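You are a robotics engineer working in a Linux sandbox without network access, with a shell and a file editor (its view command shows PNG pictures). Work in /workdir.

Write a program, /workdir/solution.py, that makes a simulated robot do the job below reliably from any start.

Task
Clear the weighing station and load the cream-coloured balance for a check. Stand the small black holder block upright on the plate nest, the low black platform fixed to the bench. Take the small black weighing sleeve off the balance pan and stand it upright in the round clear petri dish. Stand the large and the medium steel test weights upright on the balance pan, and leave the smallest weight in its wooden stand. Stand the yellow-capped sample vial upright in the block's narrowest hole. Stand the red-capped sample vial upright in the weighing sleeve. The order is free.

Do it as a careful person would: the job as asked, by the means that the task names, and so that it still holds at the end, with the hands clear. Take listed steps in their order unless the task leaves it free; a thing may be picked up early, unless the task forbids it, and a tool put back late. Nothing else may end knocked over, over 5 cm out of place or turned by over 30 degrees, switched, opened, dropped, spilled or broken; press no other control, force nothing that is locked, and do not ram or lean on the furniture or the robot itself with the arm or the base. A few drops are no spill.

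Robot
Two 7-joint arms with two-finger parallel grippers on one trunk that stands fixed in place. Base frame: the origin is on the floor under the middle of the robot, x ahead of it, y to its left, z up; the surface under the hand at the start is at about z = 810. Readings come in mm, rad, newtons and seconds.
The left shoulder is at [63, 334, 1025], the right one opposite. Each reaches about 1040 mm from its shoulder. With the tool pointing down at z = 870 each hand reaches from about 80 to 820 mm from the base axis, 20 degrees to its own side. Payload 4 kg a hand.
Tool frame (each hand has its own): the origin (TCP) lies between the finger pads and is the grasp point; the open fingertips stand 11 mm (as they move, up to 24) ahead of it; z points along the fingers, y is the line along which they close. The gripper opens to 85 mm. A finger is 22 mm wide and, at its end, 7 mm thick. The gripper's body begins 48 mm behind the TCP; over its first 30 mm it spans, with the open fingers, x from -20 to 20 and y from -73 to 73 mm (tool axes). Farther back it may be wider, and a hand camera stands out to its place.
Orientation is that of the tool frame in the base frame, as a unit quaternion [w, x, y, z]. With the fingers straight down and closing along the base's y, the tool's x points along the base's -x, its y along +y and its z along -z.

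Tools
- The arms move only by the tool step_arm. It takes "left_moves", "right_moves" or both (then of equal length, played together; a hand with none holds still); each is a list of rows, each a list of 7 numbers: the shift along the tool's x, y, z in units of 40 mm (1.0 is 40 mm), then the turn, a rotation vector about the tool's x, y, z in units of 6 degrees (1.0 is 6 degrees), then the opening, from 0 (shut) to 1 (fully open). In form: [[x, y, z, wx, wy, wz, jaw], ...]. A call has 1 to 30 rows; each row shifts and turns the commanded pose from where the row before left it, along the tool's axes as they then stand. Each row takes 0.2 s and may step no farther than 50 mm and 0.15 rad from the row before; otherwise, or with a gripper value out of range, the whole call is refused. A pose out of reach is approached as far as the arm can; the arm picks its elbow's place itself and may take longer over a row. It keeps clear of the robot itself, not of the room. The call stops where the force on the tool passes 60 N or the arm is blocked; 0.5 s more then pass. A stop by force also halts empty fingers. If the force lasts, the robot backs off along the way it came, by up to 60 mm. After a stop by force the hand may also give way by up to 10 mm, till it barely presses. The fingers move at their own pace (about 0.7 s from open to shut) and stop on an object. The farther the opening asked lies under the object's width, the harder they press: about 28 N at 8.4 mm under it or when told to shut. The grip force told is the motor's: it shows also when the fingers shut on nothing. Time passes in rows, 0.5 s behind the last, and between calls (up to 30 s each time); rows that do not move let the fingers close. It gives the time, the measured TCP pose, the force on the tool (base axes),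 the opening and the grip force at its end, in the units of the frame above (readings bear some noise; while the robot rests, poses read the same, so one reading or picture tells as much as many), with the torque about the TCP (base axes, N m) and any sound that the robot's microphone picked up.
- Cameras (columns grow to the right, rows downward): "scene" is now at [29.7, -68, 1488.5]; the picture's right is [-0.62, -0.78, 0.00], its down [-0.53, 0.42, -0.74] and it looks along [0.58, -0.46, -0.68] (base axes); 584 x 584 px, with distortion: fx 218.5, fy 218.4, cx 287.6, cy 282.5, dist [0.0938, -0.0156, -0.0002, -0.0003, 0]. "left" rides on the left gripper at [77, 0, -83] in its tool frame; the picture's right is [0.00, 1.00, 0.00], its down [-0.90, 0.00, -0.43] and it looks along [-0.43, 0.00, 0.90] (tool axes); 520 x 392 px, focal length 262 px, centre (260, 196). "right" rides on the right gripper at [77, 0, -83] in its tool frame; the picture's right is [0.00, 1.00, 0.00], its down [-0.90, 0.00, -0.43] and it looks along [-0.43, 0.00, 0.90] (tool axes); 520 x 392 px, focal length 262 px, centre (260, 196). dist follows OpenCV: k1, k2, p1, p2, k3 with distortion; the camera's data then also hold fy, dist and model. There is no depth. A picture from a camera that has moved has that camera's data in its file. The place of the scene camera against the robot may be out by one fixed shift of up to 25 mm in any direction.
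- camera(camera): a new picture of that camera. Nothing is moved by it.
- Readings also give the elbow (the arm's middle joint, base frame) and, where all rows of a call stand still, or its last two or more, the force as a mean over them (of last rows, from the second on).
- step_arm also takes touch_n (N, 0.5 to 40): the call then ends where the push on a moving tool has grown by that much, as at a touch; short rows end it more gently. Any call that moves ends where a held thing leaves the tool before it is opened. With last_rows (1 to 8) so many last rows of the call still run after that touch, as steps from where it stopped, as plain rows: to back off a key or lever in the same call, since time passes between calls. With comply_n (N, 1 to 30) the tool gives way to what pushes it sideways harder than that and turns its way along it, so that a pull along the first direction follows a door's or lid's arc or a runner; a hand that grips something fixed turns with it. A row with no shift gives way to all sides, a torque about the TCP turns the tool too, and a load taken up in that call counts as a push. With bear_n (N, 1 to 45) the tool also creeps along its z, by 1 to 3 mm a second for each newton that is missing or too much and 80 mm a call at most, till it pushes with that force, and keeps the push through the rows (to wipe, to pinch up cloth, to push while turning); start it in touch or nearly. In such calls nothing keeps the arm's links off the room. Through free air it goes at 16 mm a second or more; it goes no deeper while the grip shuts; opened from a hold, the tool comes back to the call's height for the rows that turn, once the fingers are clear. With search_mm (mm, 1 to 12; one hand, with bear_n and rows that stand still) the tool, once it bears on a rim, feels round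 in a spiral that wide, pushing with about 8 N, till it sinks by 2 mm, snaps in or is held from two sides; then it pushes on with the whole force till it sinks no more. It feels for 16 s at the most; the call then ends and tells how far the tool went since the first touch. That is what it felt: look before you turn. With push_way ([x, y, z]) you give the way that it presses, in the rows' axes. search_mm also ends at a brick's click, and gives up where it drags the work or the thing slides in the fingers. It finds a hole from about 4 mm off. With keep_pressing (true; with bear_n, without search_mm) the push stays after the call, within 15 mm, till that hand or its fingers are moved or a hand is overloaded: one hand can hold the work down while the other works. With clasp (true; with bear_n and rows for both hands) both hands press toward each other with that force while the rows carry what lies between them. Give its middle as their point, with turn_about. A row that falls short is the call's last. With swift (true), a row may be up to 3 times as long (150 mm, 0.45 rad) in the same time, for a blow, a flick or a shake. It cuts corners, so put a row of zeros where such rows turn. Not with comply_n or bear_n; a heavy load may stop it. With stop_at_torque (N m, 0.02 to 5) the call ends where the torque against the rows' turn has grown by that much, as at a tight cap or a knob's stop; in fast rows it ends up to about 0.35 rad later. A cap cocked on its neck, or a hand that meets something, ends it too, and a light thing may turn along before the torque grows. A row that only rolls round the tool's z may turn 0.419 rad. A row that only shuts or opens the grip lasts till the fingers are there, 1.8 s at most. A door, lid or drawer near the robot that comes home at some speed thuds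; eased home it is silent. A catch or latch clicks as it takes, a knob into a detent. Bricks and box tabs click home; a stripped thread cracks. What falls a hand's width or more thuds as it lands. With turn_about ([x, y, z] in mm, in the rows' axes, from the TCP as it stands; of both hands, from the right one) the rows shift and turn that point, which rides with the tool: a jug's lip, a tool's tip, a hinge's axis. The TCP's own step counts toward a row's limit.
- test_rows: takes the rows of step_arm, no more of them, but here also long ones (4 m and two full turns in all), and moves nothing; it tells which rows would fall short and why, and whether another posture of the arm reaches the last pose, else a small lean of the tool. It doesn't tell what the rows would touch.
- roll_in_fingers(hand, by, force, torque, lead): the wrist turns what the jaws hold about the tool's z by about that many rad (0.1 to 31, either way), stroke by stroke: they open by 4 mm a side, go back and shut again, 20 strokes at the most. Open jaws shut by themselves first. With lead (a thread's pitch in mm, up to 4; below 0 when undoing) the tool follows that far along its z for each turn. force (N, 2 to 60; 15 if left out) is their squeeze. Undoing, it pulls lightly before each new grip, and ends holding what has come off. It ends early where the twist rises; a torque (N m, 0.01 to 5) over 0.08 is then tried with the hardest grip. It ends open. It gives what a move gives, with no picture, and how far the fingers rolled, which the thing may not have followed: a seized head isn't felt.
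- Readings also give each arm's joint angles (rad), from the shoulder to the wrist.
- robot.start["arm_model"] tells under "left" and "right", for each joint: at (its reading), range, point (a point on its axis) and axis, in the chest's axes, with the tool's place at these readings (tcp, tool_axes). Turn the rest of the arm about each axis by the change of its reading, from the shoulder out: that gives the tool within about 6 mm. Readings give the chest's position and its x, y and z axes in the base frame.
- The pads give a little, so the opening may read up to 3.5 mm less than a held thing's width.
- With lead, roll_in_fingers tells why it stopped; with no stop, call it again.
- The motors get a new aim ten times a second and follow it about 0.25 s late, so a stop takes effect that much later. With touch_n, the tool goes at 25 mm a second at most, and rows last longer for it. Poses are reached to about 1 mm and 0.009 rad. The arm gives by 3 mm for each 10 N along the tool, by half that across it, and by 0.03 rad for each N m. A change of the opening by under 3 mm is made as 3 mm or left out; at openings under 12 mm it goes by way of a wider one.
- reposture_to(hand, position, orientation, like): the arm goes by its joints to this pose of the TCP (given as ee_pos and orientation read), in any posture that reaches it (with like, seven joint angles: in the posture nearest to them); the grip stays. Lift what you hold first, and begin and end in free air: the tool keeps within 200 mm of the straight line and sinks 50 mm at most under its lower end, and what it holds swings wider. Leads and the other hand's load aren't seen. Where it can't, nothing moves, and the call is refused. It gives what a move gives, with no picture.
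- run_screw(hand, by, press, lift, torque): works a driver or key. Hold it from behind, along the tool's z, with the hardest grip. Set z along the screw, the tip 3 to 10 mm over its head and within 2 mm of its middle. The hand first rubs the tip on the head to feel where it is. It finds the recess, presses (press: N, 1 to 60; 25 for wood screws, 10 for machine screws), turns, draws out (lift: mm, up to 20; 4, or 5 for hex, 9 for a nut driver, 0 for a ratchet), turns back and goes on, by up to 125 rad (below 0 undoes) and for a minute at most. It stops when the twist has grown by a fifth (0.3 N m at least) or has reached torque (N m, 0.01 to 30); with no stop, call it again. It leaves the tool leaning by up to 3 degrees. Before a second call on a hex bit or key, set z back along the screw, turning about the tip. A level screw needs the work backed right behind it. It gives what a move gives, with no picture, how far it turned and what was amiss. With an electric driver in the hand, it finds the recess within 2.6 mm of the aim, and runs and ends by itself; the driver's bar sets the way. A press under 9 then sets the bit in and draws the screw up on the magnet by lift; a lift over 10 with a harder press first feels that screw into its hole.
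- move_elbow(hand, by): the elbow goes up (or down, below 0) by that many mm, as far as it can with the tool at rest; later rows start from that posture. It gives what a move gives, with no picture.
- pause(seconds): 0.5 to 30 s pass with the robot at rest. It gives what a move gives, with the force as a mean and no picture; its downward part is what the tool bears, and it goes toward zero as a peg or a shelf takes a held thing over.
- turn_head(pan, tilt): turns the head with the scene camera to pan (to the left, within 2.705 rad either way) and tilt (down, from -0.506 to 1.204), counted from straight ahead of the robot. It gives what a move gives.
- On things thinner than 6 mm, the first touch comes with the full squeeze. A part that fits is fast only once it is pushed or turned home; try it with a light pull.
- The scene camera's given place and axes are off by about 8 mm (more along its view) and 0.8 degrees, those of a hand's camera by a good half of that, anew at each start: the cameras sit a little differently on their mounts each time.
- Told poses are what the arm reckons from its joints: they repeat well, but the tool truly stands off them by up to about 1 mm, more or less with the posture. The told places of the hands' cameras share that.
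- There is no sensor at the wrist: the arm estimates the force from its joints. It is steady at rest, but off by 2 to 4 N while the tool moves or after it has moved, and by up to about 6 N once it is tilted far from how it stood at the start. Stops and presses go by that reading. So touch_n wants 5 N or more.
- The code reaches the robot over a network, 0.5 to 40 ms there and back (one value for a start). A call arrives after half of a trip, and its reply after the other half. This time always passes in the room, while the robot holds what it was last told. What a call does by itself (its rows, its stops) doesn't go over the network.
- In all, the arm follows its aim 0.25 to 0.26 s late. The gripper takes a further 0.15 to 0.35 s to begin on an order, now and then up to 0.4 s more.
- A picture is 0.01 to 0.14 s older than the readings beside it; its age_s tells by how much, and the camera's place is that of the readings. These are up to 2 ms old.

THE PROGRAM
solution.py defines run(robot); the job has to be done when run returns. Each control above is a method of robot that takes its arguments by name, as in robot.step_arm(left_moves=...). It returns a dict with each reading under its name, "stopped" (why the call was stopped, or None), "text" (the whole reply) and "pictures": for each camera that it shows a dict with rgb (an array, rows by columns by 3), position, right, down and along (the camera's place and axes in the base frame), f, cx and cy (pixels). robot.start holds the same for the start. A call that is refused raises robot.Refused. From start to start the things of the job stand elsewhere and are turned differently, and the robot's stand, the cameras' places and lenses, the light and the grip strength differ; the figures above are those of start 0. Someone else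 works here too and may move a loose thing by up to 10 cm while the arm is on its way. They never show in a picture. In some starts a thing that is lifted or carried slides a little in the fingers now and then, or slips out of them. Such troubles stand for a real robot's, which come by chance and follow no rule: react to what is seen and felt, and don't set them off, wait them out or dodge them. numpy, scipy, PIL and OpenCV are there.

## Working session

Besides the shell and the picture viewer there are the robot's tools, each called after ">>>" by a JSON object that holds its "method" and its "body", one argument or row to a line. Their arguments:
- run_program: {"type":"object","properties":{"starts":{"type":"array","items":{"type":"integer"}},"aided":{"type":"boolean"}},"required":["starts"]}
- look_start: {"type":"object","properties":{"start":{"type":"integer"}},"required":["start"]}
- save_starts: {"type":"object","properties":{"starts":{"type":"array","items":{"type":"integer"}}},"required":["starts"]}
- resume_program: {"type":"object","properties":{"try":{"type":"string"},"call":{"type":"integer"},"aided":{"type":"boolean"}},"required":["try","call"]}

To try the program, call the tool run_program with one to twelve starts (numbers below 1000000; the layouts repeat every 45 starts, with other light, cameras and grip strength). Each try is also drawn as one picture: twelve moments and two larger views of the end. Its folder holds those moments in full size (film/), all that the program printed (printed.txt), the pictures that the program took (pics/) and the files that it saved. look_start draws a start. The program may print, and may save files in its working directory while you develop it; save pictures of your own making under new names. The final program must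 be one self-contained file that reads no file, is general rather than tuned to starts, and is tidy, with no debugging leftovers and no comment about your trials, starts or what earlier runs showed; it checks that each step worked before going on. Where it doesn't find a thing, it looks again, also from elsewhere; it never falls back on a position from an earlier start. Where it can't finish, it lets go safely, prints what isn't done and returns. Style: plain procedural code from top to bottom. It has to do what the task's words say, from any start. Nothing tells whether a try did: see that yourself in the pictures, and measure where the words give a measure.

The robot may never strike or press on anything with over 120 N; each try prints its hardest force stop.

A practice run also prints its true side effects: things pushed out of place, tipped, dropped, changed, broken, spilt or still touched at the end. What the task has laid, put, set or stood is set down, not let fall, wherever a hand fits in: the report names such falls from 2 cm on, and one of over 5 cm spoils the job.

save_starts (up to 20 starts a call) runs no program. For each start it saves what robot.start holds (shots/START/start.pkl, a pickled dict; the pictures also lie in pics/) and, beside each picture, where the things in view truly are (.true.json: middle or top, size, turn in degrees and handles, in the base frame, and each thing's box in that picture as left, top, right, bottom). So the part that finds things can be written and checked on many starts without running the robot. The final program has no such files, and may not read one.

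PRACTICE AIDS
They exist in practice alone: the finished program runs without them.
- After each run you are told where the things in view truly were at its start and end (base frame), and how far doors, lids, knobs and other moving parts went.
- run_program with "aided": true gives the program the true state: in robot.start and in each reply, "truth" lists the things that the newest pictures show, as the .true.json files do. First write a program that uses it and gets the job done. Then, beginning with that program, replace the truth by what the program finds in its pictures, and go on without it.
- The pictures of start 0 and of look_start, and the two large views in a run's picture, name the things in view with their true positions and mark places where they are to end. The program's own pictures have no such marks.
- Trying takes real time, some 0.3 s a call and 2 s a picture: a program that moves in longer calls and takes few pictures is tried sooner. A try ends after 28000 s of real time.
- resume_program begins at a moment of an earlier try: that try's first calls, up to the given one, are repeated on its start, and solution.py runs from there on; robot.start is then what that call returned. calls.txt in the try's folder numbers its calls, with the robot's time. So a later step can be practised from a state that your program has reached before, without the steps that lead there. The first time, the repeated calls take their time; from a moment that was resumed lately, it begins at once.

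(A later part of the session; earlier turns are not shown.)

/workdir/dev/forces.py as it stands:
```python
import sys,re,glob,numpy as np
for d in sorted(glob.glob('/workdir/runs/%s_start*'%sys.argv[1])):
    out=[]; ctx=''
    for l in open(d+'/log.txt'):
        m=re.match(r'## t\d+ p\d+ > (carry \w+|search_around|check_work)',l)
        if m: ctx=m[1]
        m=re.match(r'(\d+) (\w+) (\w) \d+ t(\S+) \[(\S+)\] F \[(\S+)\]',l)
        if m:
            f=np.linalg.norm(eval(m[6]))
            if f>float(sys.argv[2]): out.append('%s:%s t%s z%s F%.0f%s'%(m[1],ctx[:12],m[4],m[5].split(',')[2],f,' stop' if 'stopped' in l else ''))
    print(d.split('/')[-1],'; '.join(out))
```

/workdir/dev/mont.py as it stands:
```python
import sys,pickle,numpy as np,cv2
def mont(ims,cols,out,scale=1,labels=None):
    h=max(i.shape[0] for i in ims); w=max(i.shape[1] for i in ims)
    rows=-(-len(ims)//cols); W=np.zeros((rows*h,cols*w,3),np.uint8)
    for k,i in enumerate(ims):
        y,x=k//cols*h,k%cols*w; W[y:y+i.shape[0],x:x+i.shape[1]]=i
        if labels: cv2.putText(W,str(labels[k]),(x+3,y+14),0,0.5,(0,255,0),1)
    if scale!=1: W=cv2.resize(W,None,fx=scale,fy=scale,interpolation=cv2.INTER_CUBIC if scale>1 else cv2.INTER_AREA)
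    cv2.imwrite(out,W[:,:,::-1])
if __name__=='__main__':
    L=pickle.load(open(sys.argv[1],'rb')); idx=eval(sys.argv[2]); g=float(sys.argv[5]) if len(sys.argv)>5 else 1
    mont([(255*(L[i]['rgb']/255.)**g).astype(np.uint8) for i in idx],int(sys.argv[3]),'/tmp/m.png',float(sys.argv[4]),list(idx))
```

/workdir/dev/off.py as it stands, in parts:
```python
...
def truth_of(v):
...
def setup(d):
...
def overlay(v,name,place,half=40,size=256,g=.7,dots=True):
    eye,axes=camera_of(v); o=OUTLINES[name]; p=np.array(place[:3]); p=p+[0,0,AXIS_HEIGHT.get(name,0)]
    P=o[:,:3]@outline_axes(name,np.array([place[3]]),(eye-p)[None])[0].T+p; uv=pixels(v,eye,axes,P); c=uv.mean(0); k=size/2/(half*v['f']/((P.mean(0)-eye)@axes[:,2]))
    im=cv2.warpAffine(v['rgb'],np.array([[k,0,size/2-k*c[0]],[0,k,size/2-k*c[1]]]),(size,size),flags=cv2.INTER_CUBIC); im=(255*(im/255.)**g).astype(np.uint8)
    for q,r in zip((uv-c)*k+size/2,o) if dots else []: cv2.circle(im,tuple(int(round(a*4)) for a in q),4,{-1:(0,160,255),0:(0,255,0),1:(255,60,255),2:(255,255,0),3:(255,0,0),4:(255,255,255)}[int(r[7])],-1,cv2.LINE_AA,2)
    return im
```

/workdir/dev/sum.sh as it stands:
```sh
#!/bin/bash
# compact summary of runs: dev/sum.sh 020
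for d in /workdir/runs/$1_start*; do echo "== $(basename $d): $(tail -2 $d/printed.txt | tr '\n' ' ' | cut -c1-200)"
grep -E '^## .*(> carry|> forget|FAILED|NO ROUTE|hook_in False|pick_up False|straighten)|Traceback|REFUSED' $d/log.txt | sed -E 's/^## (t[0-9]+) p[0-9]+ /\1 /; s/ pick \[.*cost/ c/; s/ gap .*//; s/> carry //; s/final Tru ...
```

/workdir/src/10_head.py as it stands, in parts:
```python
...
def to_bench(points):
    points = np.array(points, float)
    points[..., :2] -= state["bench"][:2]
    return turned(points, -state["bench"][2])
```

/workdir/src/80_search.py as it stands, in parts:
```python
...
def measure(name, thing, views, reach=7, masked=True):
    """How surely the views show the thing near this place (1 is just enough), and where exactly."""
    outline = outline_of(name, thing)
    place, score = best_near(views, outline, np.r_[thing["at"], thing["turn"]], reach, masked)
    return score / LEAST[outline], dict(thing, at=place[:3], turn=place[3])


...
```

>>> {"method": "run_program", "body": {
  "starts": [4329,132,129,117,100,92,107,116,119,131],
  "aided": true
}}

```text
start 4329: the program ran to its end; ended at 721 s after 421 calls; force stops 0; side effects: none; picture: runs/039_start4329/film.png
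truly, at the start (base frame, mm): vial holder block middle [634.0, -365.0, 836.0], turned -158.0 degrees; plate nest top [446.0, -716.0, 839.0], turned 0.0 degrees; weighing sleeve top [713.0, -253.0, 871.0], turned -26.0 degrees; petri dish top [505.0, -810.0, 814.0], turned 131.0 degrees; hundred gram test weight middle [336.0, -522.0, 829.0], turned -106.0 degrees; weighing pan top [742.0, -253.0, 868.0], turned 0.0 degrees; fifty gram test weight middle [506.0, -350.0, 825.0], turned -131.0 degrees; sample vial middle [709.0, -644.0, 833.0], turned -15.0 degrees; holder block narrow hole top [651.0, -373.0, 835.0], turned -158.0 degrees; sample vial middle [332.0, -449.0, 833.0], turned 110.0 degrees; glass vial middle [437.0, -599.0, 962.0], turned 30.0 degrees; rear clamp jaw middle [437.0, -577.0, 925.0], slid to -1.1 (shut -1.0, open 3.0); front clamp jaw middle [437.0, -620.0, 925.0], slid to -1.1 (shut -1.0, open 3.0); vial cap middle [454.0, -193.0, 946.0], turned 165.0 degrees; vial cap middle [474.0, -193.0, 946.0], turned -53.0 degrees; vial cap middle [434.0, -193.0, 946.0], turned -30.0 degrees
truly, at the end (base frame, mm): vial holder block middle [447.0, -716.0, 865.0], turned -136.0 degrees; plate nest top [446.0, -716.0, 839.0], turned 0.0 degrees; weighing sleeve top [505.0, -811.0, 817.0], turned -83.0 degrees; petri dish top [505.0, -810.0, 814.0], turned 131.0 degrees; hundred gram test weight middle [760.0, -242.0, 887.0], turned -67.0 degrees; weighing pan top [742.0, -253.0, 867.0], turned 0.0 degrees; fifty gram test weight middle [724.0, -242.0, 882.0], turned -159.0 degrees; sample vial middle [466.0, -717.0, 887.0], turned 8.0 degrees; holder block narrow hole top [466.0, -717.0, 864.0], turned -136.0 degrees; sample vial middle [504.0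, -811.0, 840.0], turned 166.0 degrees; emergency stop middle [135.0, -719.0, 899.0], slid to 0.0 (shut 0.0, open 6.0); clamp valve middle [132.0, -795.0, 862.0], turned to 0.0 degrees (shut 0.0, open 90.0); air pump switch middle [72.0, -795.0, 862.0], turned to 0.0 degrees (shut 0.0, open 90.0); sample vial middle [240.0, -915.0, 836.0], turned -12.0 degrees; shaker heat dial middle [7.0, -796.0, 862.0], turned to -60.0 degrees (shut -60.0, open 60.0); shaker run key middle [6.0, -717.0, 876.0], slid to -0.0 (shut 0.0, open 2.0)
truly, parts that move: rear clamp jaw slides from -1 (shut) to 3 (open) mm: -1.1 at the start, -1.1 to -1.1 on the way, -1.1 at the end; front clamp jaw slides from -1 (shut) to 3 (open) mm: -1.1 at the start, -1.1 to -1.1 on the way, -1.1 at the end; emergency stop slides from 0 (shut) to 6 (open) mm: 0 at the start, 0 to 0 on the way, 0 at the end; clamp valve turns from 0 (shut) to 90 (open) degrees: 0 at the start, 0 to 0 on the way, 0 at the end; air pump switch turns from 0 (shut) to 90 (open) degrees: 0 at the start, 0 to 0 on the way, 0 at the end; shaker heat dial turns from -60 (shut) to 60 (open) degrees: -60 at the start, -60 to -60 on the way, -60 at the end; shaker run key slides from 0 (shut) to 2 (open) mm: -0 at the start, -0 to -0 on the way, -0 at the end; balance calibrate key slides from 0 (shut) to 2 (open) mm: -0 at the start, -0 to -0 on the way, -0 at the end
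Everything is in its place.
sim 721 s, cpu 169 s, 73 pictures, tries 0111141

start 132: the program ran to its end; ended at 746 s after 405 calls; force stops 0; side effects: none; picture: runs/039_start132/film.png
truly, at the start (base frame, mm): vial holder block middle [671.0, 162.0, 836.0], turned 50.0 degrees; plate nest top [786.0, -226.0, 839.0], turned 45.0 degrees; weighing sleeve top [676.0, 327.0, 871.0], turned 117.0 degrees; petri dish top [974.0, -164.0, 814.0], turned -7.0 degrees; hundred gram test weight middle [416.0, 35.0, 829.0], turned 47.0 degrees; weighing pan top [668.0, 310.0, 868.0], turned 45.0 degrees; fifty gram test weight middle [348.0, 11.0, 825.0], turned 71.0 degrees; sample vial middle [1030.0, -14.0, 833.0], turned 104.0 degrees; holder block narrow hole top [653.0, 161.0, 835.0], turned 50.0 degrees; sample vial middle [537.0, 223.0, 833.0], turned -139.0 degrees; vial cap middle [478.0, 206.0, 946.0], turned -69.0 degrees; vial cap middle [493.0, 191.0, 946.0], turned -91.0 degrees; vial cap middle [465.0, 192.0, 946.0], turned -44.0 degrees; glass vial middle [478.0, 206.0, 926.0], turned -69.0 degrees; vial cap middle [507.0, 178.0, 946.0], turned -120.0 degrees; glass vial middle [493.0, 191.0, 926.0], turned -91.0 degrees
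truly, at the end (base frame, mm): vial holder block middle [787.0, -223.0, 865.0], turned 48.0 degrees; plate nest top [786.0, -226.0, 839.0], turned 45.0 degrees; weighing sleeve top [974.0, -164.0, 817.0], turned 80.0 degrees; petri dish top [975.0, -164.0, 814.0], turned -7.0 degrees; hundred gram test weight middle [650.0, 306.0, 887.0], turned 14.0 degrees; weighing pan top [668.0, 310.0, 867.0], turned 45.0 degrees; fifty gram test weight middle [689.0, 316.0, 882.0], turned 58.0 degrees; sample vial middle [768.0, -223.0, 887.0], turned 88.0 degrees; holder block narrow hole top [768.0, -223.0, 864.0], turned 48.0 degrees; sample vial middle [974.0, -164.0, 840.0], turned -48.0 degrees; barrier belt middle [145.0, 784.0, 928.0], its own corners [[-156.0, 1075.0, 905.0], [446.0, 492.0, 905.0], [446.0, 492.0, 955.0], [-156.0, 1075.0, 955.0]], 8% lying open; barrier belt middle [366.0, 1052.0, 929.0], its own corners [[84.0, 1323.0, 905.0], [648.0, 781.0, 905.0], [648.0, 781.0, 955.0], [84.0, 1323.0, 955.0]], 8% lying open; mains switch middle [442.0, -684.0, 862.0], turned to 90.0 degrees (shut 0.0, open 90.0)
truly, parts that move: balance tare key slides from 0 (shut) to 2 (open) mm: -0 at the start, -0 to -0 on the way, -0 at the end; rear clamp jaw slides from -1 (shut) to 3 (open) mm: -1.1 at the start, -1.1 to -1.1 on the way, -1.1 at the end; emergency stop slides from 0 (shut) to 6 (open) mm: 0 at the start, 0 to 0 on the way, 0 at the end; clamp valve turns from 0 (shut) to 90 (open) degrees: 0 at the start, 0 to 0 on the way, 0 at the end; shaker run key slides from 0 (shut) to 2 (open) mm: -0 at the start, -0 to -0 on the way, -0 at the end; air pump switch turns from 0 (shut) to 90 (open) degrees: 0 at the start, 0 to 0 on the way, 0 at the end; front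 clamp jaw slides from -1 (shut) to 3 (open) mm: -1.1 at the start, -1.1 to -1.1 on the way, -1.1 at the end; mains switch turns from 0 (shut) to 90 (open) degrees: 90 at the start, 90 to 90 on the way, 90 at the end
Everything is in its place.
sim 746 s, cpu 151 s, 58 pictures, tries 0122111

start 129: the program ran to its end; ended at 627 s after 368 calls; force stops 0; side effects: none; picture: runs/039_start129/film.png
truly, at the start (base frame, mm): vial holder block middle [783.0, -199.0, 836.0], turned -54.0 degrees; plate nest top [786.0, -296.0, 839.0], turned 45.0 degrees; weighing sleeve top [667.0, 228.0, 871.0], turned -80.0 degrees; petri dish top [1005.0, -154.0, 814.0], turned 167.0 degrees; hundred gram test weight middle [486.0, -15.0, 829.0], turned 131.0 degrees; weighing pan top [668.0, 240.0, 868.0], turned 45.0 degrees; fifty gram test weight middle [547.0, -16.0, 825.0], turned 103.0 degrees; sample vial middle [1096.0, -234.0, 833.0], turned -5.0 degrees; holder block narrow hole top [786.0, -181.0, 835.0], turned -54.0 degrees; sample vial middle [469.0, -80.0, 833.0], turned -45.0 degrees; vial cap middle [451.0, 107.0, 946.0], turned -13.0 degrees; vial cap middle [465.0, 121.0, 946.0], turned -44.0 degrees; vial cap middle [436.0, 92.0, 946.0], turned -8.0 degrees; vial cap middle [478.0, 135.0, 946.0], turned -69.0 degrees; vial cap middle [422.0, 78.0, 946.0], turned -150.0 degrees; vial cap middle [493.0, 121.0, 946.0], turned -91.0 degrees
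truly, at the end (base frame, mm): vial holder block middle [784.0, -296.0, 865.0], turned -88.0 degrees; plate nest top [786.0, -296.0, 839.0], turned 45.0 degrees; weighing sleeve top [997.0, -154.0, 817.0], turned 172.0 degrees; petri dish top [1005.0, -154.0, 814.0], turned 167.0 degrees; hundred gram test weight middle [648.0, 236.0, 887.0], turned 79.0 degrees; weighing pan top [668.0, 240.0, 867.0], turned 45.0 degrees; fifty gram test weight middle [672.0, 261.0, 882.0], turned 64.0 degrees; sample vial middle [798.0, -283.0, 887.0], turned -9.0 degrees; sample vial middle [997.0, -154.0, 840.0], turned -157.0 degrees; barrier belt middle [145.0, 713.0, 929.0], its own corners [[-156.0, 1005.0, 905.0], [447.0, 421.0, 905.0], [447.0, 421.0, 955.0], [-156.0, 1005.0, 955.0]], 8% lying open; barrier belt middle [366.0, 981.0, 929.0], its own corners [[84.0, 1252.0, 905.0], [648.0, 710.0, 905.0], [648.0, 710.0, 955.0], [84.0, 1252.0, 955.0]], 8% lying open; mains switch middle [442.0, -755.0, 862.0], turned to 90.0 degrees (shut 0.0, open 90.0)
truly, parts that move: rear clamp jaw slides from -1 (shut) to 3 (open) mm: -1.1 at the start, -1.1 to -1.1 on the way, -1.1 at the end; front clamp jaw slides from -1 (shut) to 3 (open) mm: -1.1 at the start, -1.1 to -1.1 on the way, -1.1 at the end; emergency stop slides from 0 (shut) to 6 (open) mm: 0 at the start, 0 to 0 on the way, 0 at the end; shaker run key slides from 0 (shut) to 2 (open) mm: -0 at the start, -0 to -0 on the way, -0 at the end; shaker heat dial turns from -60 (shut) to 60 (open) degrees: -60 at the start, -60 to -60 on the way, -60 at the end; air pump switch turns from 0 (shut) to 90 (open) degrees: 0 at the start, 0 to 0 on the way, 0 at the end; shaker speed dial turns from -60 (shut) to 60 (open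) degrees: -60 at the start, -60 to -60 on the way, -60 at the end; mains switch turns from 0 (shut) to 90 (open) degrees: 90 at the start, 90 to 90 on the way, 90 at the end
Everything is in its place.
sim 627 s, cpu 140 s, 56 pictures, tries 0112111

start 117: the program ran to its end; ended at 620 s after 339 calls; force stops 0; side effects: none; picture: runs/039_start117/film.png
truly, at the start (base frame, mm): vial holder block middle [797.0, 204.0, 836.0], turned 85.0 degrees; plate nest top [786.0, -226.0, 839.0], turned 45.0 degrees; weighing sleeve top [644.0, 297.0, 871.0], turned 91.0 degrees; petri dish top [877.0, 13.0, 814.0], turned -153.0 degrees; hundred gram test weight middle [453.0, -25.0, 829.0], turned 104.0 degrees; weighing pan top [668.0, 310.0, 868.0], turned 45.0 degrees; fifty gram test weight middle [399.0, -45.0, 825.0], turned -176.0 degrees; sample vial middle [974.0, 54.0, 833.0], turned -121.0 degrees; holder block narrow hole top [782.0, 193.0, 835.0], turned 85.0 degrees; sample vial middle [588.0, -208.0, 833.0], turned -65.0 degrees; vial cap middle [451.0, 177.0, 946.0], turned -13.0 degrees; vial cap middle [436.0, 163.0, 946.0], turned -8.0 degrees; vial cap middle [465.0, 192.0, 946.0], turned -44.0 degrees; vial cap middle [422.0, 149.0, 946.0], turned -150.0 degrees; vial cap middle [478.0, 206.0, 946.0], turned -69.0 degrees; vial cap middle [408.0, 135.0, 946.0], turned 15.0 degrees
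truly, at the end (base frame, mm): vial holder block middle [787.0, -221.0, 865.0], turned 159.0 degrees; plate nest top [786.0, -226.0, 839.0], turned 45.0 degrees; weighing sleeve top [875.0, 12.0, 817.0], turned 79.0 degrees; petri dish top [877.0, 13.0, 814.0], turned -153.0 degrees; hundred gram test weight middle [689.0, 317.0, 887.0], turned 87.0 degrees; weighing pan top [668.0, 310.0, 867.0], turned 45.0 degrees; fifty gram test weight middle [649.0, 306.0, 882.0], turned -90.0 degrees; sample vial middle [793.0, -239.0, 887.0], turned -111.0 degrees; holder block narrow hole top [793.0, -238.0, 864.0], turned 159.0 degrees; sample vial middle [875.0, 12.0, 840.0], turned -61.0 degrees; barrier belt middle [145.0, 784.0, 929.0], its own corners [[-156.0, 1076.0, 905.0], [447.0, 492.0, 905.0], [447.0, 492.0, 955.0], [-156.0, 1076.0, 955.0]], 8% lying open; barrier belt middle [366.0, 1052.0, 929.0], its own corners [[84.0, 1323.0, 905.0], [648.0, 781.0, 905.0], [648.0, 781.0, 955.0], [84.0, 1323.0, 955.0]], 8% lying open; mains switch middle [442.0, -684.0, 862.0], turned to 90.0 degrees (shut 0.0, open 90.0)
truly, parts that move: emergency stop slides from 0 (shut) to 6 (open) mm: 0 at the start, 0 to 0 on the way, 0 at the end; clamp valve turns from 0 (shut) to 90 (open) degrees: 0 at the start, 0 to 0 on the way, 0 at the end; shaker run key slides from 0 (shut) to 2 (open) mm: -0 at the start, -0 to -0 on the way, -0 at the end; front clamp jaw slides from -1 (shut) to 3 (open) mm: -1.1 at the start, -1.1 to -1.1 on the way, -1.1 at the end; mains switch turns from 0 (shut) to 90 (open) degrees: 90 at the start, 90 to 90 on the way, 90 at the end; shaker speed dial turns from -60 (shut) to 60 (open) degrees: -60 at the start, -60 to -60 on the way, -60 at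 the end; shaker heat dial turns from -60 (shut) to 60 (open) degrees: -60 at the start, -60 to -60 on the way, -60 at the end; air pump switch turns from 0 (shut) to 90 (open) degrees: 0 at the start, 0 to 0 on the way, 0 at the end
Everything is in its place.
sim 620 s, cpu 135 s, 52 pictures, tries 0111111

start 100: the program ran to its end; ended at 640 s after 343 calls; force stops 0; side effects: none; picture: runs/039_start100/film.png
truly, at the start (base frame, mm): vial holder block middle [764.0, -190.0, 836.0], turned 72.0 degrees; plate nest top [786.0, -296.0, 839.0], turned 45.0 degrees; weighing sleeve top [652.0, 238.0, 871.0], turned 113.0 degrees; petri dish top [964.0, 21.0, 814.0], turned -57.0 degrees; weighing pan top [668.0, 240.0, 868.0], turned 45.0 degrees; fifty gram test weight middle [344.0, 3.0, 825.0], turned -2.0 degrees; sample vial middle [773.0, -97.0, 833.0], turned 42.0 degrees; holder block narrow hole top [748.0, -198.0, 835.0], turned 72.0 degrees; sample vial middle [526.0, -214.0, 833.0], turned 103.0 degrees; vial cap middle [465.0, 121.0, 946.0], turned -44.0 degrees; vial cap middle [451.0, 107.0, 946.0], turned -13.0 degrees; vial cap middle [478.0, 135.0, 946.0], turned -69.0 degrees; vial cap middle [436.0, 93.0, 946.0], turned -8.0 degrees; vial cap middle [493.0, 121.0, 946.0], turned -91.0 degrees; vial cap middle [422.0, 78.0, 946.0], turned -150.0 degrees; vial cap middle [507.0, 107.0, 946.0], turned -120.0 degrees
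truly, at the end (base frame, mm): vial holder block middle [784.0, -296.0, 865.0], turned 96.0 degrees; plate nest top [786.0, -296.0, 839.0], turned 45.0 degrees; weighing sleeve top [964.0, 19.0, 817.0], turned 52.0 degrees; petri dish top [964.0, 21.0, 814.0], turned -57.0 degrees; hundred gram test weight middle [673.0, 262.0, 887.0], turned 131.0 degrees; weighing pan top [668.0, 240.0, 867.0], turned 45.0 degrees; fifty gram test weight middle [647.0, 236.0, 882.0], turned 38.0 degrees; sample vial middle [772.0, -310.0, 887.0], turned 25.0 degrees; holder block narrow hole top [772.0, -310.0, 864.0], turned 96.0 degrees; sample vial middle [964.0, 19.0, 840.0], turned -166.0 degrees; barrier belt middle [145.0, 713.0, 929.0], its own corners [[-156.0, 1005.0, 905.0], [447.0, 421.0, 905.0], [447.0, 421.0, 955.0], [-156.0, 1005.0, 955.0]], 8% lying open; barrier belt middle [366.0, 981.0, 929.0], its own corners [[84.0, 1252.0, 905.0], [648.0, 710.0, 905.0], [648.0, 710.0, 955.0], [84.0, 1252.0, 955.0]], 8% lying open; mains switch middle [442.0, -755.0, 862.0], turned to 90.0 degrees (shut 0.0, open 90.0)
truly, parts that move: balance power key slides from 0 (shut) to 2 (open) mm: -0 at the start, -0 to -0 on the way, -0 at the end; shaker run key slides from 0 (shut) to 2 (open) mm: -0 at the start, -0 to -0 on the way, -0 at the end; mains switch turns from 0 (shut) to 90 (open) degrees: 90 at the start, 90 to 90 on the way, 90 at the end; shaker speed dial turns from -60 (shut) to 60 (open) degrees: -60 at the start, -60 to -60 on the way, -60 at the end; emergency stop slides from 0 (shut) to 6 (open) mm: 0 at the start, 0 to 0 on the way, 0 at the end; shaker heat dial turns from -60 (shut) to 60 (open) degrees: -60 at the start, -60 to -60 on the way, -60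 at the end; air pump switch turns from 0 (shut) to 90 (open) degrees: 0 at the start, 0 to 0 on the way, 0 at the end; front clamp jaw slides from -1 (shut) to 3 (open) mm: -1.1 at the start, -1.1 to -1 on the way, -1.1 at the end
Everything is in its place.
sim 640 s, cpu 136 s, 54 pictures, tries 0111111

start 92: the program ran to its end; ended at 876 s after 487 calls; force stops 0; side effects: none; picture: runs/039_start92/film.png
truly, at the start (base frame, mm): vial holder block middle [807.0, -382.0, 836.0], turned 94.0 degrees; plate nest top [446.0, -716.0, 839.0], turned 0.0 degrees; weighing sleeve top [764.0, -256.0, 871.0], turned -78.0 degrees; petri dish top [724.0, -580.0, 814.0], turned 94.0 degrees; hundred gram test weight middle [396.0, -369.0, 829.0], turned -107.0 degrees; weighing pan top [742.0, -253.0, 868.0], turned 0.0 degrees; fifty gram test weight middle [309.0, -379.0, 825.0], turned 127.0 degrees; sample vial middle [707.0, -869.0, 833.0], turned -20.0 degrees; holder block narrow hole top [794.0, -395.0, 835.0], turned 94.0 degrees; sample vial middle [477.0, -164.0, 833.0], turned -177.0 degrees; glass vial middle [437.0, -599.0, 962.0], turned 30.0 degrees; rear clamp jaw middle [437.0, -577.0, 925.0], slid to -1.1 (shut -1.0, open 3.0); front clamp jaw middle [437.0, -620.0, 925.0], slid to -1.1 (shut -1.0, open 3.0); vial clamp module middle [437.0, -592.0, 875.0], turned 0.0 degrees; air hose middle [492.0, -486.0, 838.0]; clamp sensor lead middle [476.0, -485.0, 821.0]
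truly, at the end (base frame, mm): vial holder block middle [450.0, -715.0, 865.0], turned 46.0 degrees; plate nest top [446.0, -716.0, 839.0], turned 0.0 degrees; weighing sleeve top [723.0, -578.0, 817.0], turned -126.0 degrees; petri dish top [724.0, -580.0, 814.0], turned 94.0 degrees; hundred gram test weight middle [730.0, -262.0, 887.0], turned -126.0 degrees; weighing pan top [742.0, -253.0, 867.0], turned 0.0 degrees; fifty gram test weight middle [766.0, -243.0, 882.0], turned -162.0 degrees; sample vial middle [432.0, -714.0, 887.0], turned 13.0 degrees; holder block narrow hole top [431.0, -714.0, 864.0], turned 46.0 degrees; sample vial middle [723.0, -578.0, 840.0], turned -110.0 degrees; emergency stop middle [135.0, -719.0, 899.0], slid to 0.0 (shut 0.0, open 6.0); clamp valve middle [132.0, -795.0, 862.0], turned to 0.0 degrees (shut 0.0, open 90.0); air pump switch middle [72.0, -795.0, 862.0], turned to 0.0 degrees (shut 0.0, open 90.0); sample vial middle [240.0, -915.0, 836.0], turned -12.0 degrees; shaker heat dial middle [7.0, -796.0, 862.0], turned to -60.0 degrees (shut -60.0, open 60.0); shaker run key middle [6.0, -717.0, 876.0], slid to -0.0 (shut 0.0, open 2.0)
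truly, parts that move: rear clamp jaw slides from -1 (shut) to 3 (open) mm: -1.1 at the start, -1.1 to -1.1 on the way, -1.1 at the end; front clamp jaw slides from -1 (shut) to 3 (open) mm: -1.1 at the start, -1.1 to -1.1 on the way, -1.1 at the end; emergency stop slides from 0 (shut) to 6 (open) mm: 0 at the start, 0 to 0 on the way, 0 at the end; clamp valve turns from 0 (shut) to 90 (open) degrees: 0 at the start, 0 to 0 on the way, 0 at the end; air pump switch turns from 0 (shut) to 90 (open) degrees: 0 at the start, 0 to 0 on the way, 0 at the end; shaker heat dial turns from -60 (shut) to 60 (open) degrees: -60 at the start, -60 to -60 on the way, -60 at the end; shaker run key slides from 0 (shut) to 2 (open) mm: -0 at the start, -0 to -0 on the way, -0 at the end; balance calibrate key slides from 0 (shut) to 2 (open) mm: -0 at the start, -0 to -0 on the way, -0 at the end
Everything is in its place.
sim 876 s, cpu 167 s, 74 pictures, tries 0221312

start 107: the program ran to its end; ended at 720 s after 394 calls; force stops 0; side effects: none; picture: runs/039_start107/film.png
truly, at the start (base frame, mm): vial holder block middle [384.0, -343.0, 836.0], turned 37.0 degrees; plate nest top [346.0, -716.0, 839.0], turned 0.0 degrees; weighing sleeve top [664.0, -275.0, 871.0], turned -177.0 degrees; petri dish top [729.0, -631.0, 814.0], turned -72.0 degrees; hundred gram test weight middle [241.0, -545.0, 829.0], turned 45.0 degrees; weighing pan top [642.0, -253.0, 868.0], turned 0.0 degrees; fifty gram test weight middle [202.0, -245.0, 825.0], turned -18.0 degrees; sample vial middle [643.0, -793.0, 833.0], turned 90.0 degrees; holder block narrow hole top [366.0, -340.0, 835.0], turned 37.0 degrees; sample vial middle [267.0, -331.0, 833.0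], turned 20.0 degrees; glass vial middle [337.0, -599.0, 962.0], turned 30.0 degrees; front clamp jaw middle [337.0, -620.0, 925.0], slid to -1.1 (shut -1.0, open 3.0); rear clamp jaw middle [337.0, -577.0, 925.0], slid to -1.1 (shut -1.0, open 3.0); vial cap middle [434.0, -193.0, 946.0], turned -114.0 degrees; vial cap middle [414.0, -193.0, 946.0], turned -89.0 degrees; glass vial middle [434.0, -193.0, 926.0], turned -114.0 degrees
truly, at the end (base frame, mm): vial holder block middle [348.0, -716.0, 865.0], turned 38.0 degrees; plate nest top [346.0, -716.0, 839.0], turned 0.0 degrees; weighing sleeve top [728.0, -631.0, 817.0], turned -129.0 degrees; petri dish top [729.0, -631.0, 814.0], turned -72.0 degrees; hundred gram test weight middle [624.0, -240.0, 887.0], turned 141.0 degrees; weighing pan top [642.0, -253.0, 867.0], turned 0.0 degrees; fifty gram test weight middle [659.0, -239.0, 882.0], turned 65.0 degrees; sample vial middle [330.0, -712.0, 887.0], turned 117.0 degrees; holder block narrow hole top [330.0, -712.0, 864.0], turned 38.0 degrees; sample vial middle [727.0, -631.0, 840.0], turned 82.0 degrees; emergency stop middle [35.0, -719.0, 899.0], slid to 0.0 (shut 0.0, open 6.0); glass vial middle [337.0, -599.0, 962.0], turned 30.0 degrees; front clamp jaw middle [337.0, -620.0, 925.0], slid to -1.1 (shut -1.0, open 3.0); clamp valve middle [32.0, -795.0, 862.0], turned to 0.0 degrees (shut 0.0, open 90.0); sample vial middle [180.0, -915.0, 836.0], turned 19.0 degrees; sample vial middle [140.0, -915.0, 836.0], turned -12.0 degrees
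truly, parts that move: front clamp jaw slides from -1 (shut) to 3 (open) mm: -1.1 at the start, -1.1 to -1.1 on the way, -1.1 at the end; rear clamp jaw slides from -1 (shut) to 3 (open) mm: -1.1 at the start, -1.1 to -1.1 on the way, -1.1 at the end; emergency stop slides from 0 (shut) to 6 (open) mm: 0 at the start, 0 to 0 on the way, 0 at the end; clamp valve turns from 0 (shut) to 90 (open) degrees: 0 at the start, 0 to 0 on the way, 0 at the end; balance calibrate key slides from 0 (shut) to 2 (open) mm: -0 at the start, -0 to -0 on the way, -0 at the end; balance tare key slides from 0 (shut) to 2 (open) mm: -0 at the start, -0 to -0 on the way, -0 at the end; balance power key slides from 0 (shut) to 2 (open) mm: -0 at the start, -0 to -0 on the way, -0 at the end
Everything is in its place.
sim 720 s, cpu 166 s, 61 pictures, tries 0221111

start 116: the program ran to its end; ended at 613 s after 344 calls; force stops 0; side effects: none; picture: runs/039_start116/film.png
truly, at the start (base frame, mm): vial holder block middle [684.0, -479.0, 836.0], turned -1.0 degrees; weighing sleeve top [627.0, -249.0, 871.0], turned -173.0 degrees; petri dish top [703.0, -622.0, 814.0], turned 96.0 degrees; hundred gram test weight middle [234.0, -250.0, 829.0], turned 96.0 degrees; weighing pan top [642.0, -253.0, 868.0], turned 0.0 degrees; fifty gram test weight middle [341.0, -303.0, 825.0], turned 90.0 degrees; sample vial middle [683.0, -767.0, 833.0], turned -162.0 degrees; holder block narrow hole top [672.0, -465.0, 835.0], turned -1.0 degrees; sample vial middle [273.0, -329.0, 833.0], turned -145.0 degrees; glass vial middle [337.0, -599.0, 962.0], turned 30.0 degrees; rear clamp jaw middle [337.0, -577.0, 925.0], slid to -1.1 (shut -1.0, open 3.0);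 front clamp jaw middle [337.0, -620.0, 925.0], slid to -1.1 (shut -1.0, open 3.0); air hose middle [392.0, -486.0, 838.0]; vial cap middle [394.0, -253.0, 946.0], turned -162.0 degrees; vial cap middle [414.0, -253.0, 946.0], turned -166.0 degrees; clamp sensor lead middle [376.0, -485.0, 821.0]
truly, at the end (base frame, mm): vial holder block middle [349.0, -715.0, 865.0], turned -43.0 degrees; plate nest top [346.0, -716.0, 839.0], turned 0.0 degrees; weighing sleeve top [702.0, -622.0, 817.0], turned 157.0 degrees; petri dish top [703.0, -622.0, 814.0], turned 96.0 degrees; hundred gram test weight middle [659.0, -243.0, 887.0], turned 115.0 degrees; weighing pan top [642.0, -253.0, 867.0], turned 0.0 degrees; fifty gram test weight middle [623.0, -261.0, 882.0], turned 21.0 degrees; sample vial middle [349.0, -696.0, 887.0], turned -137.0 degrees; holder block narrow hole top [349.0, -697.0, 864.0], turned -43.0 degrees; sample vial middle [701.0, -622.0, 840.0], turned 91.0 degrees; emergency stop middle [35.0, -719.0, 899.0], slid to 0.0 (shut 0.0, open 6.0); glass vial middle [337.0, -599.0, 962.0], turned 30.0 degrees; front clamp jaw middle [337.0, -620.0, 925.0], slid to -1.1 (shut -1.0, open 3.0); clamp valve middle [32.0, -795.0, 862.0], turned to 0.0 degrees (shut 0.0, open 90.0); sample vial middle [180.0, -915.0, 836.0], turned 19.0 degrees; sample vial middle [140.0, -915.0, 836.0], turned -12.0 degrees
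truly, parts that move: rear clamp jaw slides from -1 (shut) to 3 (open) mm: -1.1 at the start, -1.1 to -1.1 on the way, -1.1 at the end; front clamp jaw slides from -1 (shut) to 3 (open) mm: -1.1 at the start, -1.1 to -1.1 on the way, -1.1 at the end; emergency stop slides from 0 (shut) to 6 (open) mm: 0 at the start, 0 to 0 on the way, 0 at the end; clamp valve turns from 0 (shut) to 90 (open) degrees: 0 at the start, 0 to 0 on the way, 0 at the end; balance power key slides from 0 (shut) to 2 (open) mm: -0 at the start, -0 to -0 on the way, -0 at the end; balance calibrate key slides from 0 (shut) to 2 (open) mm: -0 at the start, -0 to -0 on the way, -0 at the end; balance tare key slides from 0 (shut) to 2 (open) mm: -0 at the start, -0 to -0 on the way, -0 at the end; air pump switch turns from 0 (shut) to 90 (open) degrees: 0 at the start, 0 to 0 on the way, 0 at the end
Everything is in its place.
sim 613 s, cpu 147 s, 56 pictures, tries 0111111

start 119: the program ran to its end; ended at 990 s after 551 calls; force stops 0; side effects: none; picture: runs/039_start119/film.png
truly, at the start (base frame, mm): vial holder block middle [710.0, -27.0, 836.0], turned 127.0 degrees; plate nest top [715.0, -509.0, 839.0], turned 45.0 degrees; weighing sleeve top [573.0, 10.0, 871.0], turned -126.0 degrees; petri dish top [839.0, -423.0, 814.0], turned -4.0 degrees; hundred gram test weight middle [436.0, -417.0, 829.0], turned -126.0 degrees; weighing pan top [598.0, 27.0, 868.0], turned 45.0 degrees; fifty gram test weight middle [397.0, -203.0, 825.0], turned -39.0 degrees; sample vial middle [1007.0, -309.0, 833.0], turned -35.0 degrees; holder block narrow hole top [707.0, -45.0, 835.0], turned 127.0 degrees; sample vial middle [510.0, -391.0, 833.0],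 turned 175.0 degrees; balance power key middle [650.0, 148.0, 1065.0], slid to -0.0 (shut 0.0, open 2.0); balance tare key middle [682.0, 116.0, 1065.0], slid to -0.0 (shut 0.0, open 2.0); vial cap middle [422.0, -91.0, 946.0], turned -91.0 degrees; vial cap middle [436.0, -105.0, 946.0], turned -120.0 degrees; vial cap middle [408.0, -77.0, 946.0], turned -69.0 degrees; vial cap middle [450.0, -120.0, 946.0], turned 154.0 degrees
truly, at the end (base frame, mm): vial holder block middle [718.0, -505.0, 865.0], turned 136.0 degrees; weighing sleeve top [841.0, -423.0, 817.0], turned 162.0 degrees; petri dish top [839.0, -423.0, 814.0], turned -4.0 degrees; hundred gram test weight middle [618.0, 34.0, 887.0], turned -54.0 degrees; weighing pan top [598.0, 27.0, 867.0], turned 45.0 degrees; fifty gram test weight middle [590.0, 9.0, 882.0], turned 68.0 degrees; sample vial middle [841.0, -423.0, 840.0], turned 126.0 degrees; barrier belt middle [295.0, 769.0, 929.0], its own corners [[14.0, 1040.0, 905.0], [577.0, 498.0, 905.0], [577.0, 498.0, 955.0], [14.0, 1040.0, 955.0]], 8% lying open; shaker run key middle [405.0, -821.0, 876.0], slid to -0.0 (shut 0.0, open 2.0); mains switch middle [371.0, -967.0, 862.0], turned to 90.0 degrees (shut 0.0, open 90.0); shaker speed dial middle [415.0, -923.0, 862.0], turned to -60.0 degrees (shut -60.0, open 60.0); barrier belt middle [75.0, 501.0, 929.0], its own corners [[-227.0, 793.0, 905.0], [376.0, 209.0, 905.0], [376.0, 209.0, 955.0], [-227.0, 793.0, 955.0]], 8% lying open; emergency stop middle [498.0, -731.0, 899.0], slid to 0.0 (shut 0.0, open 6.0); shaker heat dial middle [462.0, -876.0, 862.0], turned to -60.0 degrees (shut -60.0, open 60.0)
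truly, parts that move: balance power key slides from 0 (shut) to 2 (open) mm: -0 at the start, -0 to -0 on the way, -0 at the end; balance tare key slides from 0 (shut) to 2 (open) mm: -0 at the start, -0 to -0 on the way, -0 at the end; rear clamp jaw slides from -1 (shut) to 3 (open) mm: -1.1 at the start, -1.1 to -1.1 on the way, -1.1 at the end; front clamp jaw slides from -1 (shut) to 3 (open) mm: -1.1 at the start, -1.1 to -1.1 on the way, -1.1 at the end; emergency stop slides from 0 (shut) to 6 (open) mm: 0 at the start, 0 to 0 on the way, 0 at the end; shaker run key slides from 0 (shut) to 2 (open) mm: -0 at the start, -0 to -0 on the way, -0 at the end; clamp valve turns from 0 (shut) to 90 (open) degrees: 0 at the start, 0 to 0 on the way, 0 at the end; air pump switch turns from 0 (shut) to 90 (open) degrees: 0 at the start, 0 to 0 on the way, 0 at the end
Everything is in its place.
sim 990 s, cpu 186 s, 85 pictures, tries 0111261

start 131: the program ran to its end; ended at 632 s after 357 calls; force stops 0; side effects: none; picture: runs/039_start131/film.png
truly, at the start (base frame, mm): vial holder block middle [733.0, 233.0, 836.0], turned -52.0 degrees; plate nest top [786.0, -226.0, 839.0], turned 45.0 degrees; weighing sleeve top [660.0, 332.0, 871.0], turned 110.0 degrees; petri dish top [862.0, -129.0, 814.0], turned 6.0 degrees; hundred gram test weight middle [503.0, -127.0, 829.0], turned -35.0 degrees; weighing pan top [668.0, 310.0, 868.0], turned 45.0 degrees; fifty gram test weight middle [674.0, 74.0, 825.0], turned -91.0 degrees; sample vial middle [821.0, -326.0, 833.0], turned -167.0 degrees; holder block narrow hole top [735.0, 252.0, 835.0], turned -52.0 degrees; sample vial middle [316.0, 97.0, 833.0], turned -120.0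 degrees; barrier belt middle [145.0, 784.0, 929.0], its own corners [[-156.0, 1075.0, 905.0], [447.0, 492.0, 905.0], [447.0, 492.0, 955.0], [-156.0, 1075.0, 955.0]], 8% lying open; glass vial middle [697.0, -150.0, 962.0], turned 75.0 degrees; rear clamp jaw middle [682.0, -135.0, 925.0], slid to -1.1 (shut -1.0, open 3.0); vial cap middle [436.0, 107.0, 946.0], turned -170.0 degrees; vial cap middle [464.0, 107.0, 946.0], turned 97.0 degrees; vial cap middle [547.0, -73.0, 815.0], turned 65.0 degrees
truly, at the end (base frame, mm): vial holder block middle [787.0, -225.0, 865.0], turned -42.0 degrees; plate nest top [786.0, -226.0, 839.0], turned 45.0 degrees; weighing sleeve top [861.0, -129.0, 817.0], turned 107.0 degrees; petri dish top [862.0, -129.0, 814.0], turned 6.0 degrees; hundred gram test weight middle [693.0, 319.0, 887.0], turned 44.0 degrees; weighing pan top [668.0, 310.0, 867.0], turned 45.0 degrees; fifty gram test weight middle [652.0, 308.0, 882.0], turned -141.0 degrees; sample vial middle [786.0, -206.0, 887.0], turned -154.0 degrees; holder block narrow hole top [786.0, -206.0, 864.0], turned -42.0 degrees; sample vial middle [861.0, -130.0, 840.0], turned 144.0 degrees; barrier belt middle [145.0, 784.0, 929.0], its own corners [[-156.0, 1075.0, 905.0], [447.0, 492.0, 905.0], [447.0, 492.0, 955.0], [-156.0, 1075.0, 955.0]], 8% lying open; barrier belt middle [366.0, 1052.0, 929.0], its own corners [[84.0, 1323.0, 905.0], [648.0, 781.0, 905.0], [648.0, 781.0, 955.0], [84.0, 1323.0, 955.0]], 8% lying open; mains switch middle [442.0, -684.0, 862.0], turned to 90.0 degrees (shut 0.0, open 90.0)
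truly, parts that move: rear clamp jaw slides from -1 (shut) to 3 (open) mm: -1.1 at the start, -1.1 to -1.1 on the way, -1.1 at the end; front clamp jaw slides from -1 (shut) to 3 (open) mm: -1.1 at the start, -1.1 to -1.1 on the way, -1.1 at the end; emergency stop slides from 0 (shut) to 6 (open) mm: 0 at the start, 0 to 0 on the way, 0 at the end; shaker run key slides from 0 (shut) to 2 (open) mm: -0 at the start, -0 to -0 on the way, -0 at the end; shaker heat dial turns from -60 (shut) to 60 (open) degrees: -60 at the start, -60 to -60 on the way, -60 at the end; air pump switch turns from 0 (shut) to 90 (open) degrees: 0 at the start, 0 to 0 on the way, 0 at the end; shaker speed dial turns from -60 (shut) to 60 (open) degrees: -60 at the start, -60 to -60 on the way, -60 at the end; mains switch turns from 0 (shut) to 90 (open) degrees: 90 at the start, 90 to 90 on the way, 90 at the end
Everything is in its place.
sim 632 s, cpu 144 s, 57 pictures, tries 0211111
```

```bash
cd /workdir; dev/sum.sh 039; python3 dev/forces.py 039 9 | head -40
```

```text
== 039_start100: Everything is in its place. sim 640 s, cpu 136 s, 54 pictures, tries 0111111 
t195 sleeve right c 1.47 ;t247 > straighten_arm right;t275 large weight right c 0.38 ;t326 medium weight left c 0.41 ;t388 red vial left c 1.15 ;t446 block right c 6.98 ;t460 > straighten_arm left;t506 yellow vial right c 0.50 ;
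== 039_start107: Everything is in its place. sim 720 s, cpu 166 s, 61 pictures, tries 0221111 
t235 sleeve right c 0.21 ;t286 block right c 0.43 ;t302 > forget block;t302 < pick_up False 60.30;t302 > forget block;t327 medium weight left c 0.53 ;t385 large weight left c 0.71 ;t436 block right c 1.01 ;t498 yellow vial right c 0.55 ;t555 red vial left c 4.04 ASIDE;t609 red vial right c 0.94 ;
== 039_start116: Everything is in its place. sim 613 s, cpu 147 s, 56 pictures, tries 0111111 
t250 sleeve right c 0.04 ;t294 block right c 0.08 ;t335 yellow vial right c 0.55 ;t392 large weight left c 1.35 ;t450 medium weight right c 2.11 ;t506 red vial right c 3.68 ;
== 039_start117: Everything is in its place. sim 620 s, cpu 135 s, 52 pictures, tries 0111111 
t172 sleeve right c 0.37 ;t236 red vial left c 0.27 ;t312 large weight left c 0.31 ;t358 medium weight left c 0.27 ;t402 block right c 3.38 ;t467 yellow vial left c 3.26 ;
== 039_start119: Everything is in its place. sim 990 s, cpu 186 s, 85 pictures, tries 0111261 
t26 > straighten_arm right;t220 sleeve right c 0.06 ;t266 large weight left c 0.15 ;t297 > forget large weight;t297 < pick_up False 36.40;t297 > forget large weight;t326 > straighten_arm left;t341 block right c 0.27 ;t385 red vial right c 0.28 ;t444 yellow vial right c 1.42 ;t498 large weight left c 0.54 ;t556 medium weight right c 3.52 ;t594 TRAVEL FAILED right [568.3,26.9,934.5,154.4,-22.0] [406;t620 medium weight right c 5.76 ASIDE;t668 medium weight left c 0.28 ;t709 TRAVEL FAILED left [570.6,24.1,928.1,-10.7,22.0] [519.7;t754 medium weight right c 10.44 ASIDE;t791 > forget medium weight;t813 medium weight left c 4.70 ASIDE;t881 medium weight right c 0.30 ;
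== 039_start129: Everything is in its place. sim 627 s, cpu 140 s, 56 pictures, tries 0112111 
t147 yellow vial right c 13.26 ASIDE;t203 sleeve right c 1.51 ;t256 > straighten_arm right;t283 medium weight right c 0.59 ;t340 large weight right c 0.46 ;t389 red vial right c 2.69 ;t442 < hook_in False 4.50;t480 block right c 5.44 ;t518 yellow vial right c 0.70 ;
== 039_start131: Everything is in its place. sim 632 s, cpu 144 s, 57 pictures, tries 0211111 
t173 sleeve right c 0.38 ;t216 large weight left c 0.21 ;t282 red vial right c 0.35 ;t353 medium weight left c 0.37 ;t410 block left c 3.64 ASIDE;t452 block right c 0.32 ;t508 yellow vial right c 0.50 ;
== 039_start132: Everything is in its place. sim 746 s, cpu 151 s, 58 pictures, tries 0122111 
t164 yellow vial left c 8.19 ASIDE;t196 > straighten_arm left;t226 sleeve right c 0.99 ;t300 medium weight left c 0.79 ;t365 large weight left c 0.69 ;t415 block right c 1.70 ;t480 yellow vial right c 0.51 ;t544 red vial left c 11.68 ASIDE;t605 red vial right c 0.75 ;
== 039_start4329: Everything is in its place. sim 721 s, cpu 169 s, 73 pictures, tries 0111141 
t206 sleeve right c 0.04 ;t248 block right c 0.13 ;t291 yellow vial right c 0.54 ;t340 medium weight right c 0.68 ;t364 TRAVEL FAILED right [756.9,-265.6,928.2,55.6,30.0] [663;t390 medium weight right c 18.09 ASIDE;t432 > forget medium weight;t455 medium weight right c 4.30 ASIDE;t487 TRAVEL FAILED right [644.4,-461.8,869.6,-101.0,-44.0] [;t510 large weight left c 0.72 ;t570 red vial right c 0.93 ;t640 medium weight right c 0.23 ;
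== 039_start92: Everything is in its place. sim 876 s, cpu 167 s, 74 pictures, tries 0221312 
t216 block right c 0.12 ;t240 TRAVEL FAILED right [442.0,-713.1,919.6,5.5,30.0] [739.;t253 sleeve right c 0.13 ;t281 TRAVEL FAILED right [665.1,-579.8,875.3,-0.6,30.0] [712;t306 medium weight left c 0.78 ;t371 large weight right c 0.45 ;t409 TRAVEL FAILED right [728.0,-263.3,928.6,45.8,10.0] [395;t467 large weight right c 6.10 ASIDE;t515 block right c 0.01 ;t559 yellow vial right c 0.59 ;t615 sleeve right c 0.04 ;t661 large weight right c 0.01 ;t702 red vial left c 7.64 ASIDE;t759 red vial right c 0.25 ;
039_start100 
039_start107 
039_start116 
039_start117 
039_start119 
039_start129 248:carry red t439.6 z882.0 F10
039_start131 
039_start132 101:carry yellow t190.6 z932.2 F10 stop; 105:carry yellow t202.6 z921.6 F9; 107:carry yellow t206.8 z873.1 F9; 108:carry yellow t208.0 z873.3 F9; 111:carry yellow t216.7 z845.3 F11 stop; 112:carry yellow t218.0 z845.4 F11; 113:carry yellow t218.7 z847.3 F10; 114:carry yellow t220.8 z845.3 F11 stop; 115:carry yellow t222.2 z845.3 F10; 116:carry yellow t224.1 z845.3 F10; 117:carry yellow t225.4 z884.5 F9
039_start4329 
039_start92 
```

```bash
cd /workdir; dev/lt 039_start119 585 900 | grep -v "measure.* r 3" | cut -c1-175 | sed -E 's/ q \[.*\]  ?/ /' | head -150
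```

```text
t585 p52 medium weight v1 sure 1.25 bench [-10.1,430.6,810.0] shift [5.0,-3.2] err[6.9,-6.7] 
t585 p52 medium weight v2 sure 1.27 bench [-11.4,435.5,810.0] shift [-4.4,2.5] err[2.5,-4.2] 
t591 p52 < pick_up True 17.90
t594 p52 TRAVEL FAILED right [568.3,26.9,934.5,154.4,-22.0] [406.6,-212.6,924.0,-39.4,-22.2]
t594 p52 < set_down medium weight held True 0.00
t595 p52 > search_around [-10.2,426.4,825.0] ['medium weight']
t620 p56 lying medium weight v2 sure 2.13 bench [-33.5,278.2,810.0] shift [-0.5,0.0] err[0.2,-0.1] tilt 90 
t620 p56 < identify medium weight True
t620 p56 > carry medium weight right pick [489.0,-322.5,838.8,-61.9,30.0] place [380.6,-335.8,838.1,-97.6,-60.0] cost 5.76 final False gap 27.00
t647 p58 < pick_up True 17.60
t663 p58 < touch_down 0.40
t668 p59 medium weight v1 sure 1.69 bench [-100.2,369.8,810.0] shift [0.0,-0.2] err[0.2,0.5] 
t668 p59 < set_down medium weight held False 27.60
t668 p59 > carry medium weight left pick [381.2,-312.4,842.4,-63.4,22.0] place [571.9,23.8,900.4,-10.7,22.0] cost 0.28 final True gap 32.00
t693 p60 medium weight v1 sure 2.05 bench [-100.1,370.1,810.0] shift [-0.1,0.2] err[0.1,0.8] 
t693 p60 medium weight v1 sure 2.05 bench [-100.1,370.1,810.0] shift [0.0,0.0] err[0.1,0.8] 
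t698 p61 medium weight v1 sure 1.66 bench [-100.6,369.9,810.0] shift [-0.2,-0.5] err[-0.2,0.3] 
t698 p61 medium weight v2 sure 2.07 bench [-100.6,369.9,810.0] shift [0.0,0.0] err[-0.2,0.3] 
t705 p61 < pick_up True 17.90
t709 p61 TRAVEL FAILED left [570.6,24.1,928.1,-10.7,22.0] [519.7,-140.3,929.1,-14.2,21.9]
t709 p61 < set_down medium weight held True 0.00
t711 p61 > search_around [120.9,397.2,825.0] ['medium weight']
t754 p65 lying medium weight v2 sure 1.73 bench [32.9,385.5,810.0] shift [-0.1,2.1] err[0.1,-0.2] tilt 90 
t754 p65 < identify medium weight True
t754 p65 > carry medium weight right pick [478.0,-209.6,838.8,7.5,-30.0] place [501.2,-279.4,838.8,6.5,-30.0] cost 10.44 final False gap 27.00
t773 p67 < pick_up True 17.90
t786 p67 < touch_down -0.04
t791 p68 > forget medium weight
t791 p68 < set_down medium weight held False 27.60
t791 p68 > search_around [-0.0,320.0,825.0] ['medium weight']
t813 p72 lying medium weight v2 sure 1.67 bench [-0.8,319.4,810.0] shift [-0.2,0.0] err[0.1,-1.8] tilt 90 
t813 p72 < identify medium weight True
t813 p72 > carry medium weight left pick [474.1,-282.6,838.2,-177.0,-38.0] place [489.4,-403.0,840.0,-90.3,52.0] cost 4.70 final False gap 27.00
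t853 p74 < pick_up True 17.90
t876 p74 < touch_down -0.84
t881 p75 medium weight v1 sure 1.60 bench [-101.6,220.4,810.0] shift [-1.4,-0.9] err[-0.0,1.9] 
t881 p75 < set_down medium weight held False 26.80
t881 p75 > carry medium weight right pick [485.9,-419.1,842.4,-62.3,22.0] place [586.7,6.4,900.4,32.6,22.0] cost 0.30 final True gap 32.00
```

```bash
cd /workdir; dev/lt 039_start119 550 596 | cut -c1-175 | sed -E 's/ q \[.*\]  ?/ /'; cat > /tmp/t.py <<'E'
exec(open('/workdir/dev/off.py').read())
V=setup('/workdir/runs/039_start119')
ims=[]
for i in (51,52):
    v=V[i]; T=truth_of(v)['medium weight']; print(to_bench(T[:3]))
    th=dict(at=T[:3],turn=0,lying=False)
    print(i,'at truth',measure('medium weight',th,[v],1)[0],'r7',measure('medium weight',th,[v],7))
    s,t=measure('medium weight',th,[v],9)
    ims+=[overlay(v,'medium weight',np.r_[T[:3],0],dots=False,size=380),overlay(v,'medium weight',np.r_[T[:3],0],size=380),overlay(v,'medium weight',np.r_[t['at'],0],size=380)]
mont(ims,3,'/tmp/m.png',1)
E
python3 /tmp/t.py
```

```text
t551 p49 < touch_down -0.98
t556 p50 large weight v1 sure 1.71 bench [312.9,451.7,868.0] shift [1.2,-0.6] err[-0.8,-0.3] 
t556 p50 < set_down large weight held False 35.60
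t556 p50 > carry medium weight right pick [405.8,-209.9,848.4,-39.5,-22.0] place [567.7,27.1,906.4,154.4,-22.0] cost 3.52 final True gap 27.00
t583 p51 medium weight v1 sure 1.31 bench [-11.3,436.4,810.0] shift [0.5,-2.8] err[1.9,-3.5] 
t583 p51 medium weight v1 sure 1.31 bench [-11.3,436.4,810.0] shift [0.0,0.0] err[1.9,-3.5] 
t585 p52 medium weight v1 sure 1.25 bench [-10.1,430.6,810.0] shift [5.0,-3.2] err[6.9,-6.7] 
t585 p52 medium weight v2 sure 1.27 bench [-11.4,435.5,810.0] shift [-4.4,2.5] err[2.5,-4.2] 
t591 p52 < pick_up True 17.90
t594 p52 TRAVEL FAILED right [568.3,26.9,934.5,154.4,-22.0] [406.6,-212.6,924.0,-39.4,-22.2]
t594 p52 < set_down medium weight held True 0.00
t595 p52 > search_around [-10.2,426.4,825.0] ['medium weight']
[-10.14 440.24 810.  ]
51 at truth 1.2986100351776437 r7 (np.float64(1.313435439719304), {'at': array([ 398.88, -206.5 ,  810.  ]), 'turn': np.float64(0.0), 'lying': False})
[-10.14 440.24 810.  ]
52 at truth 1.0479280155910595 r7 (np.float64(1.2458119526695108), {'at': array([ 403.88, -209.75,  810.  ]), 'turn': np.float64(0.0), 'lying': False})
```

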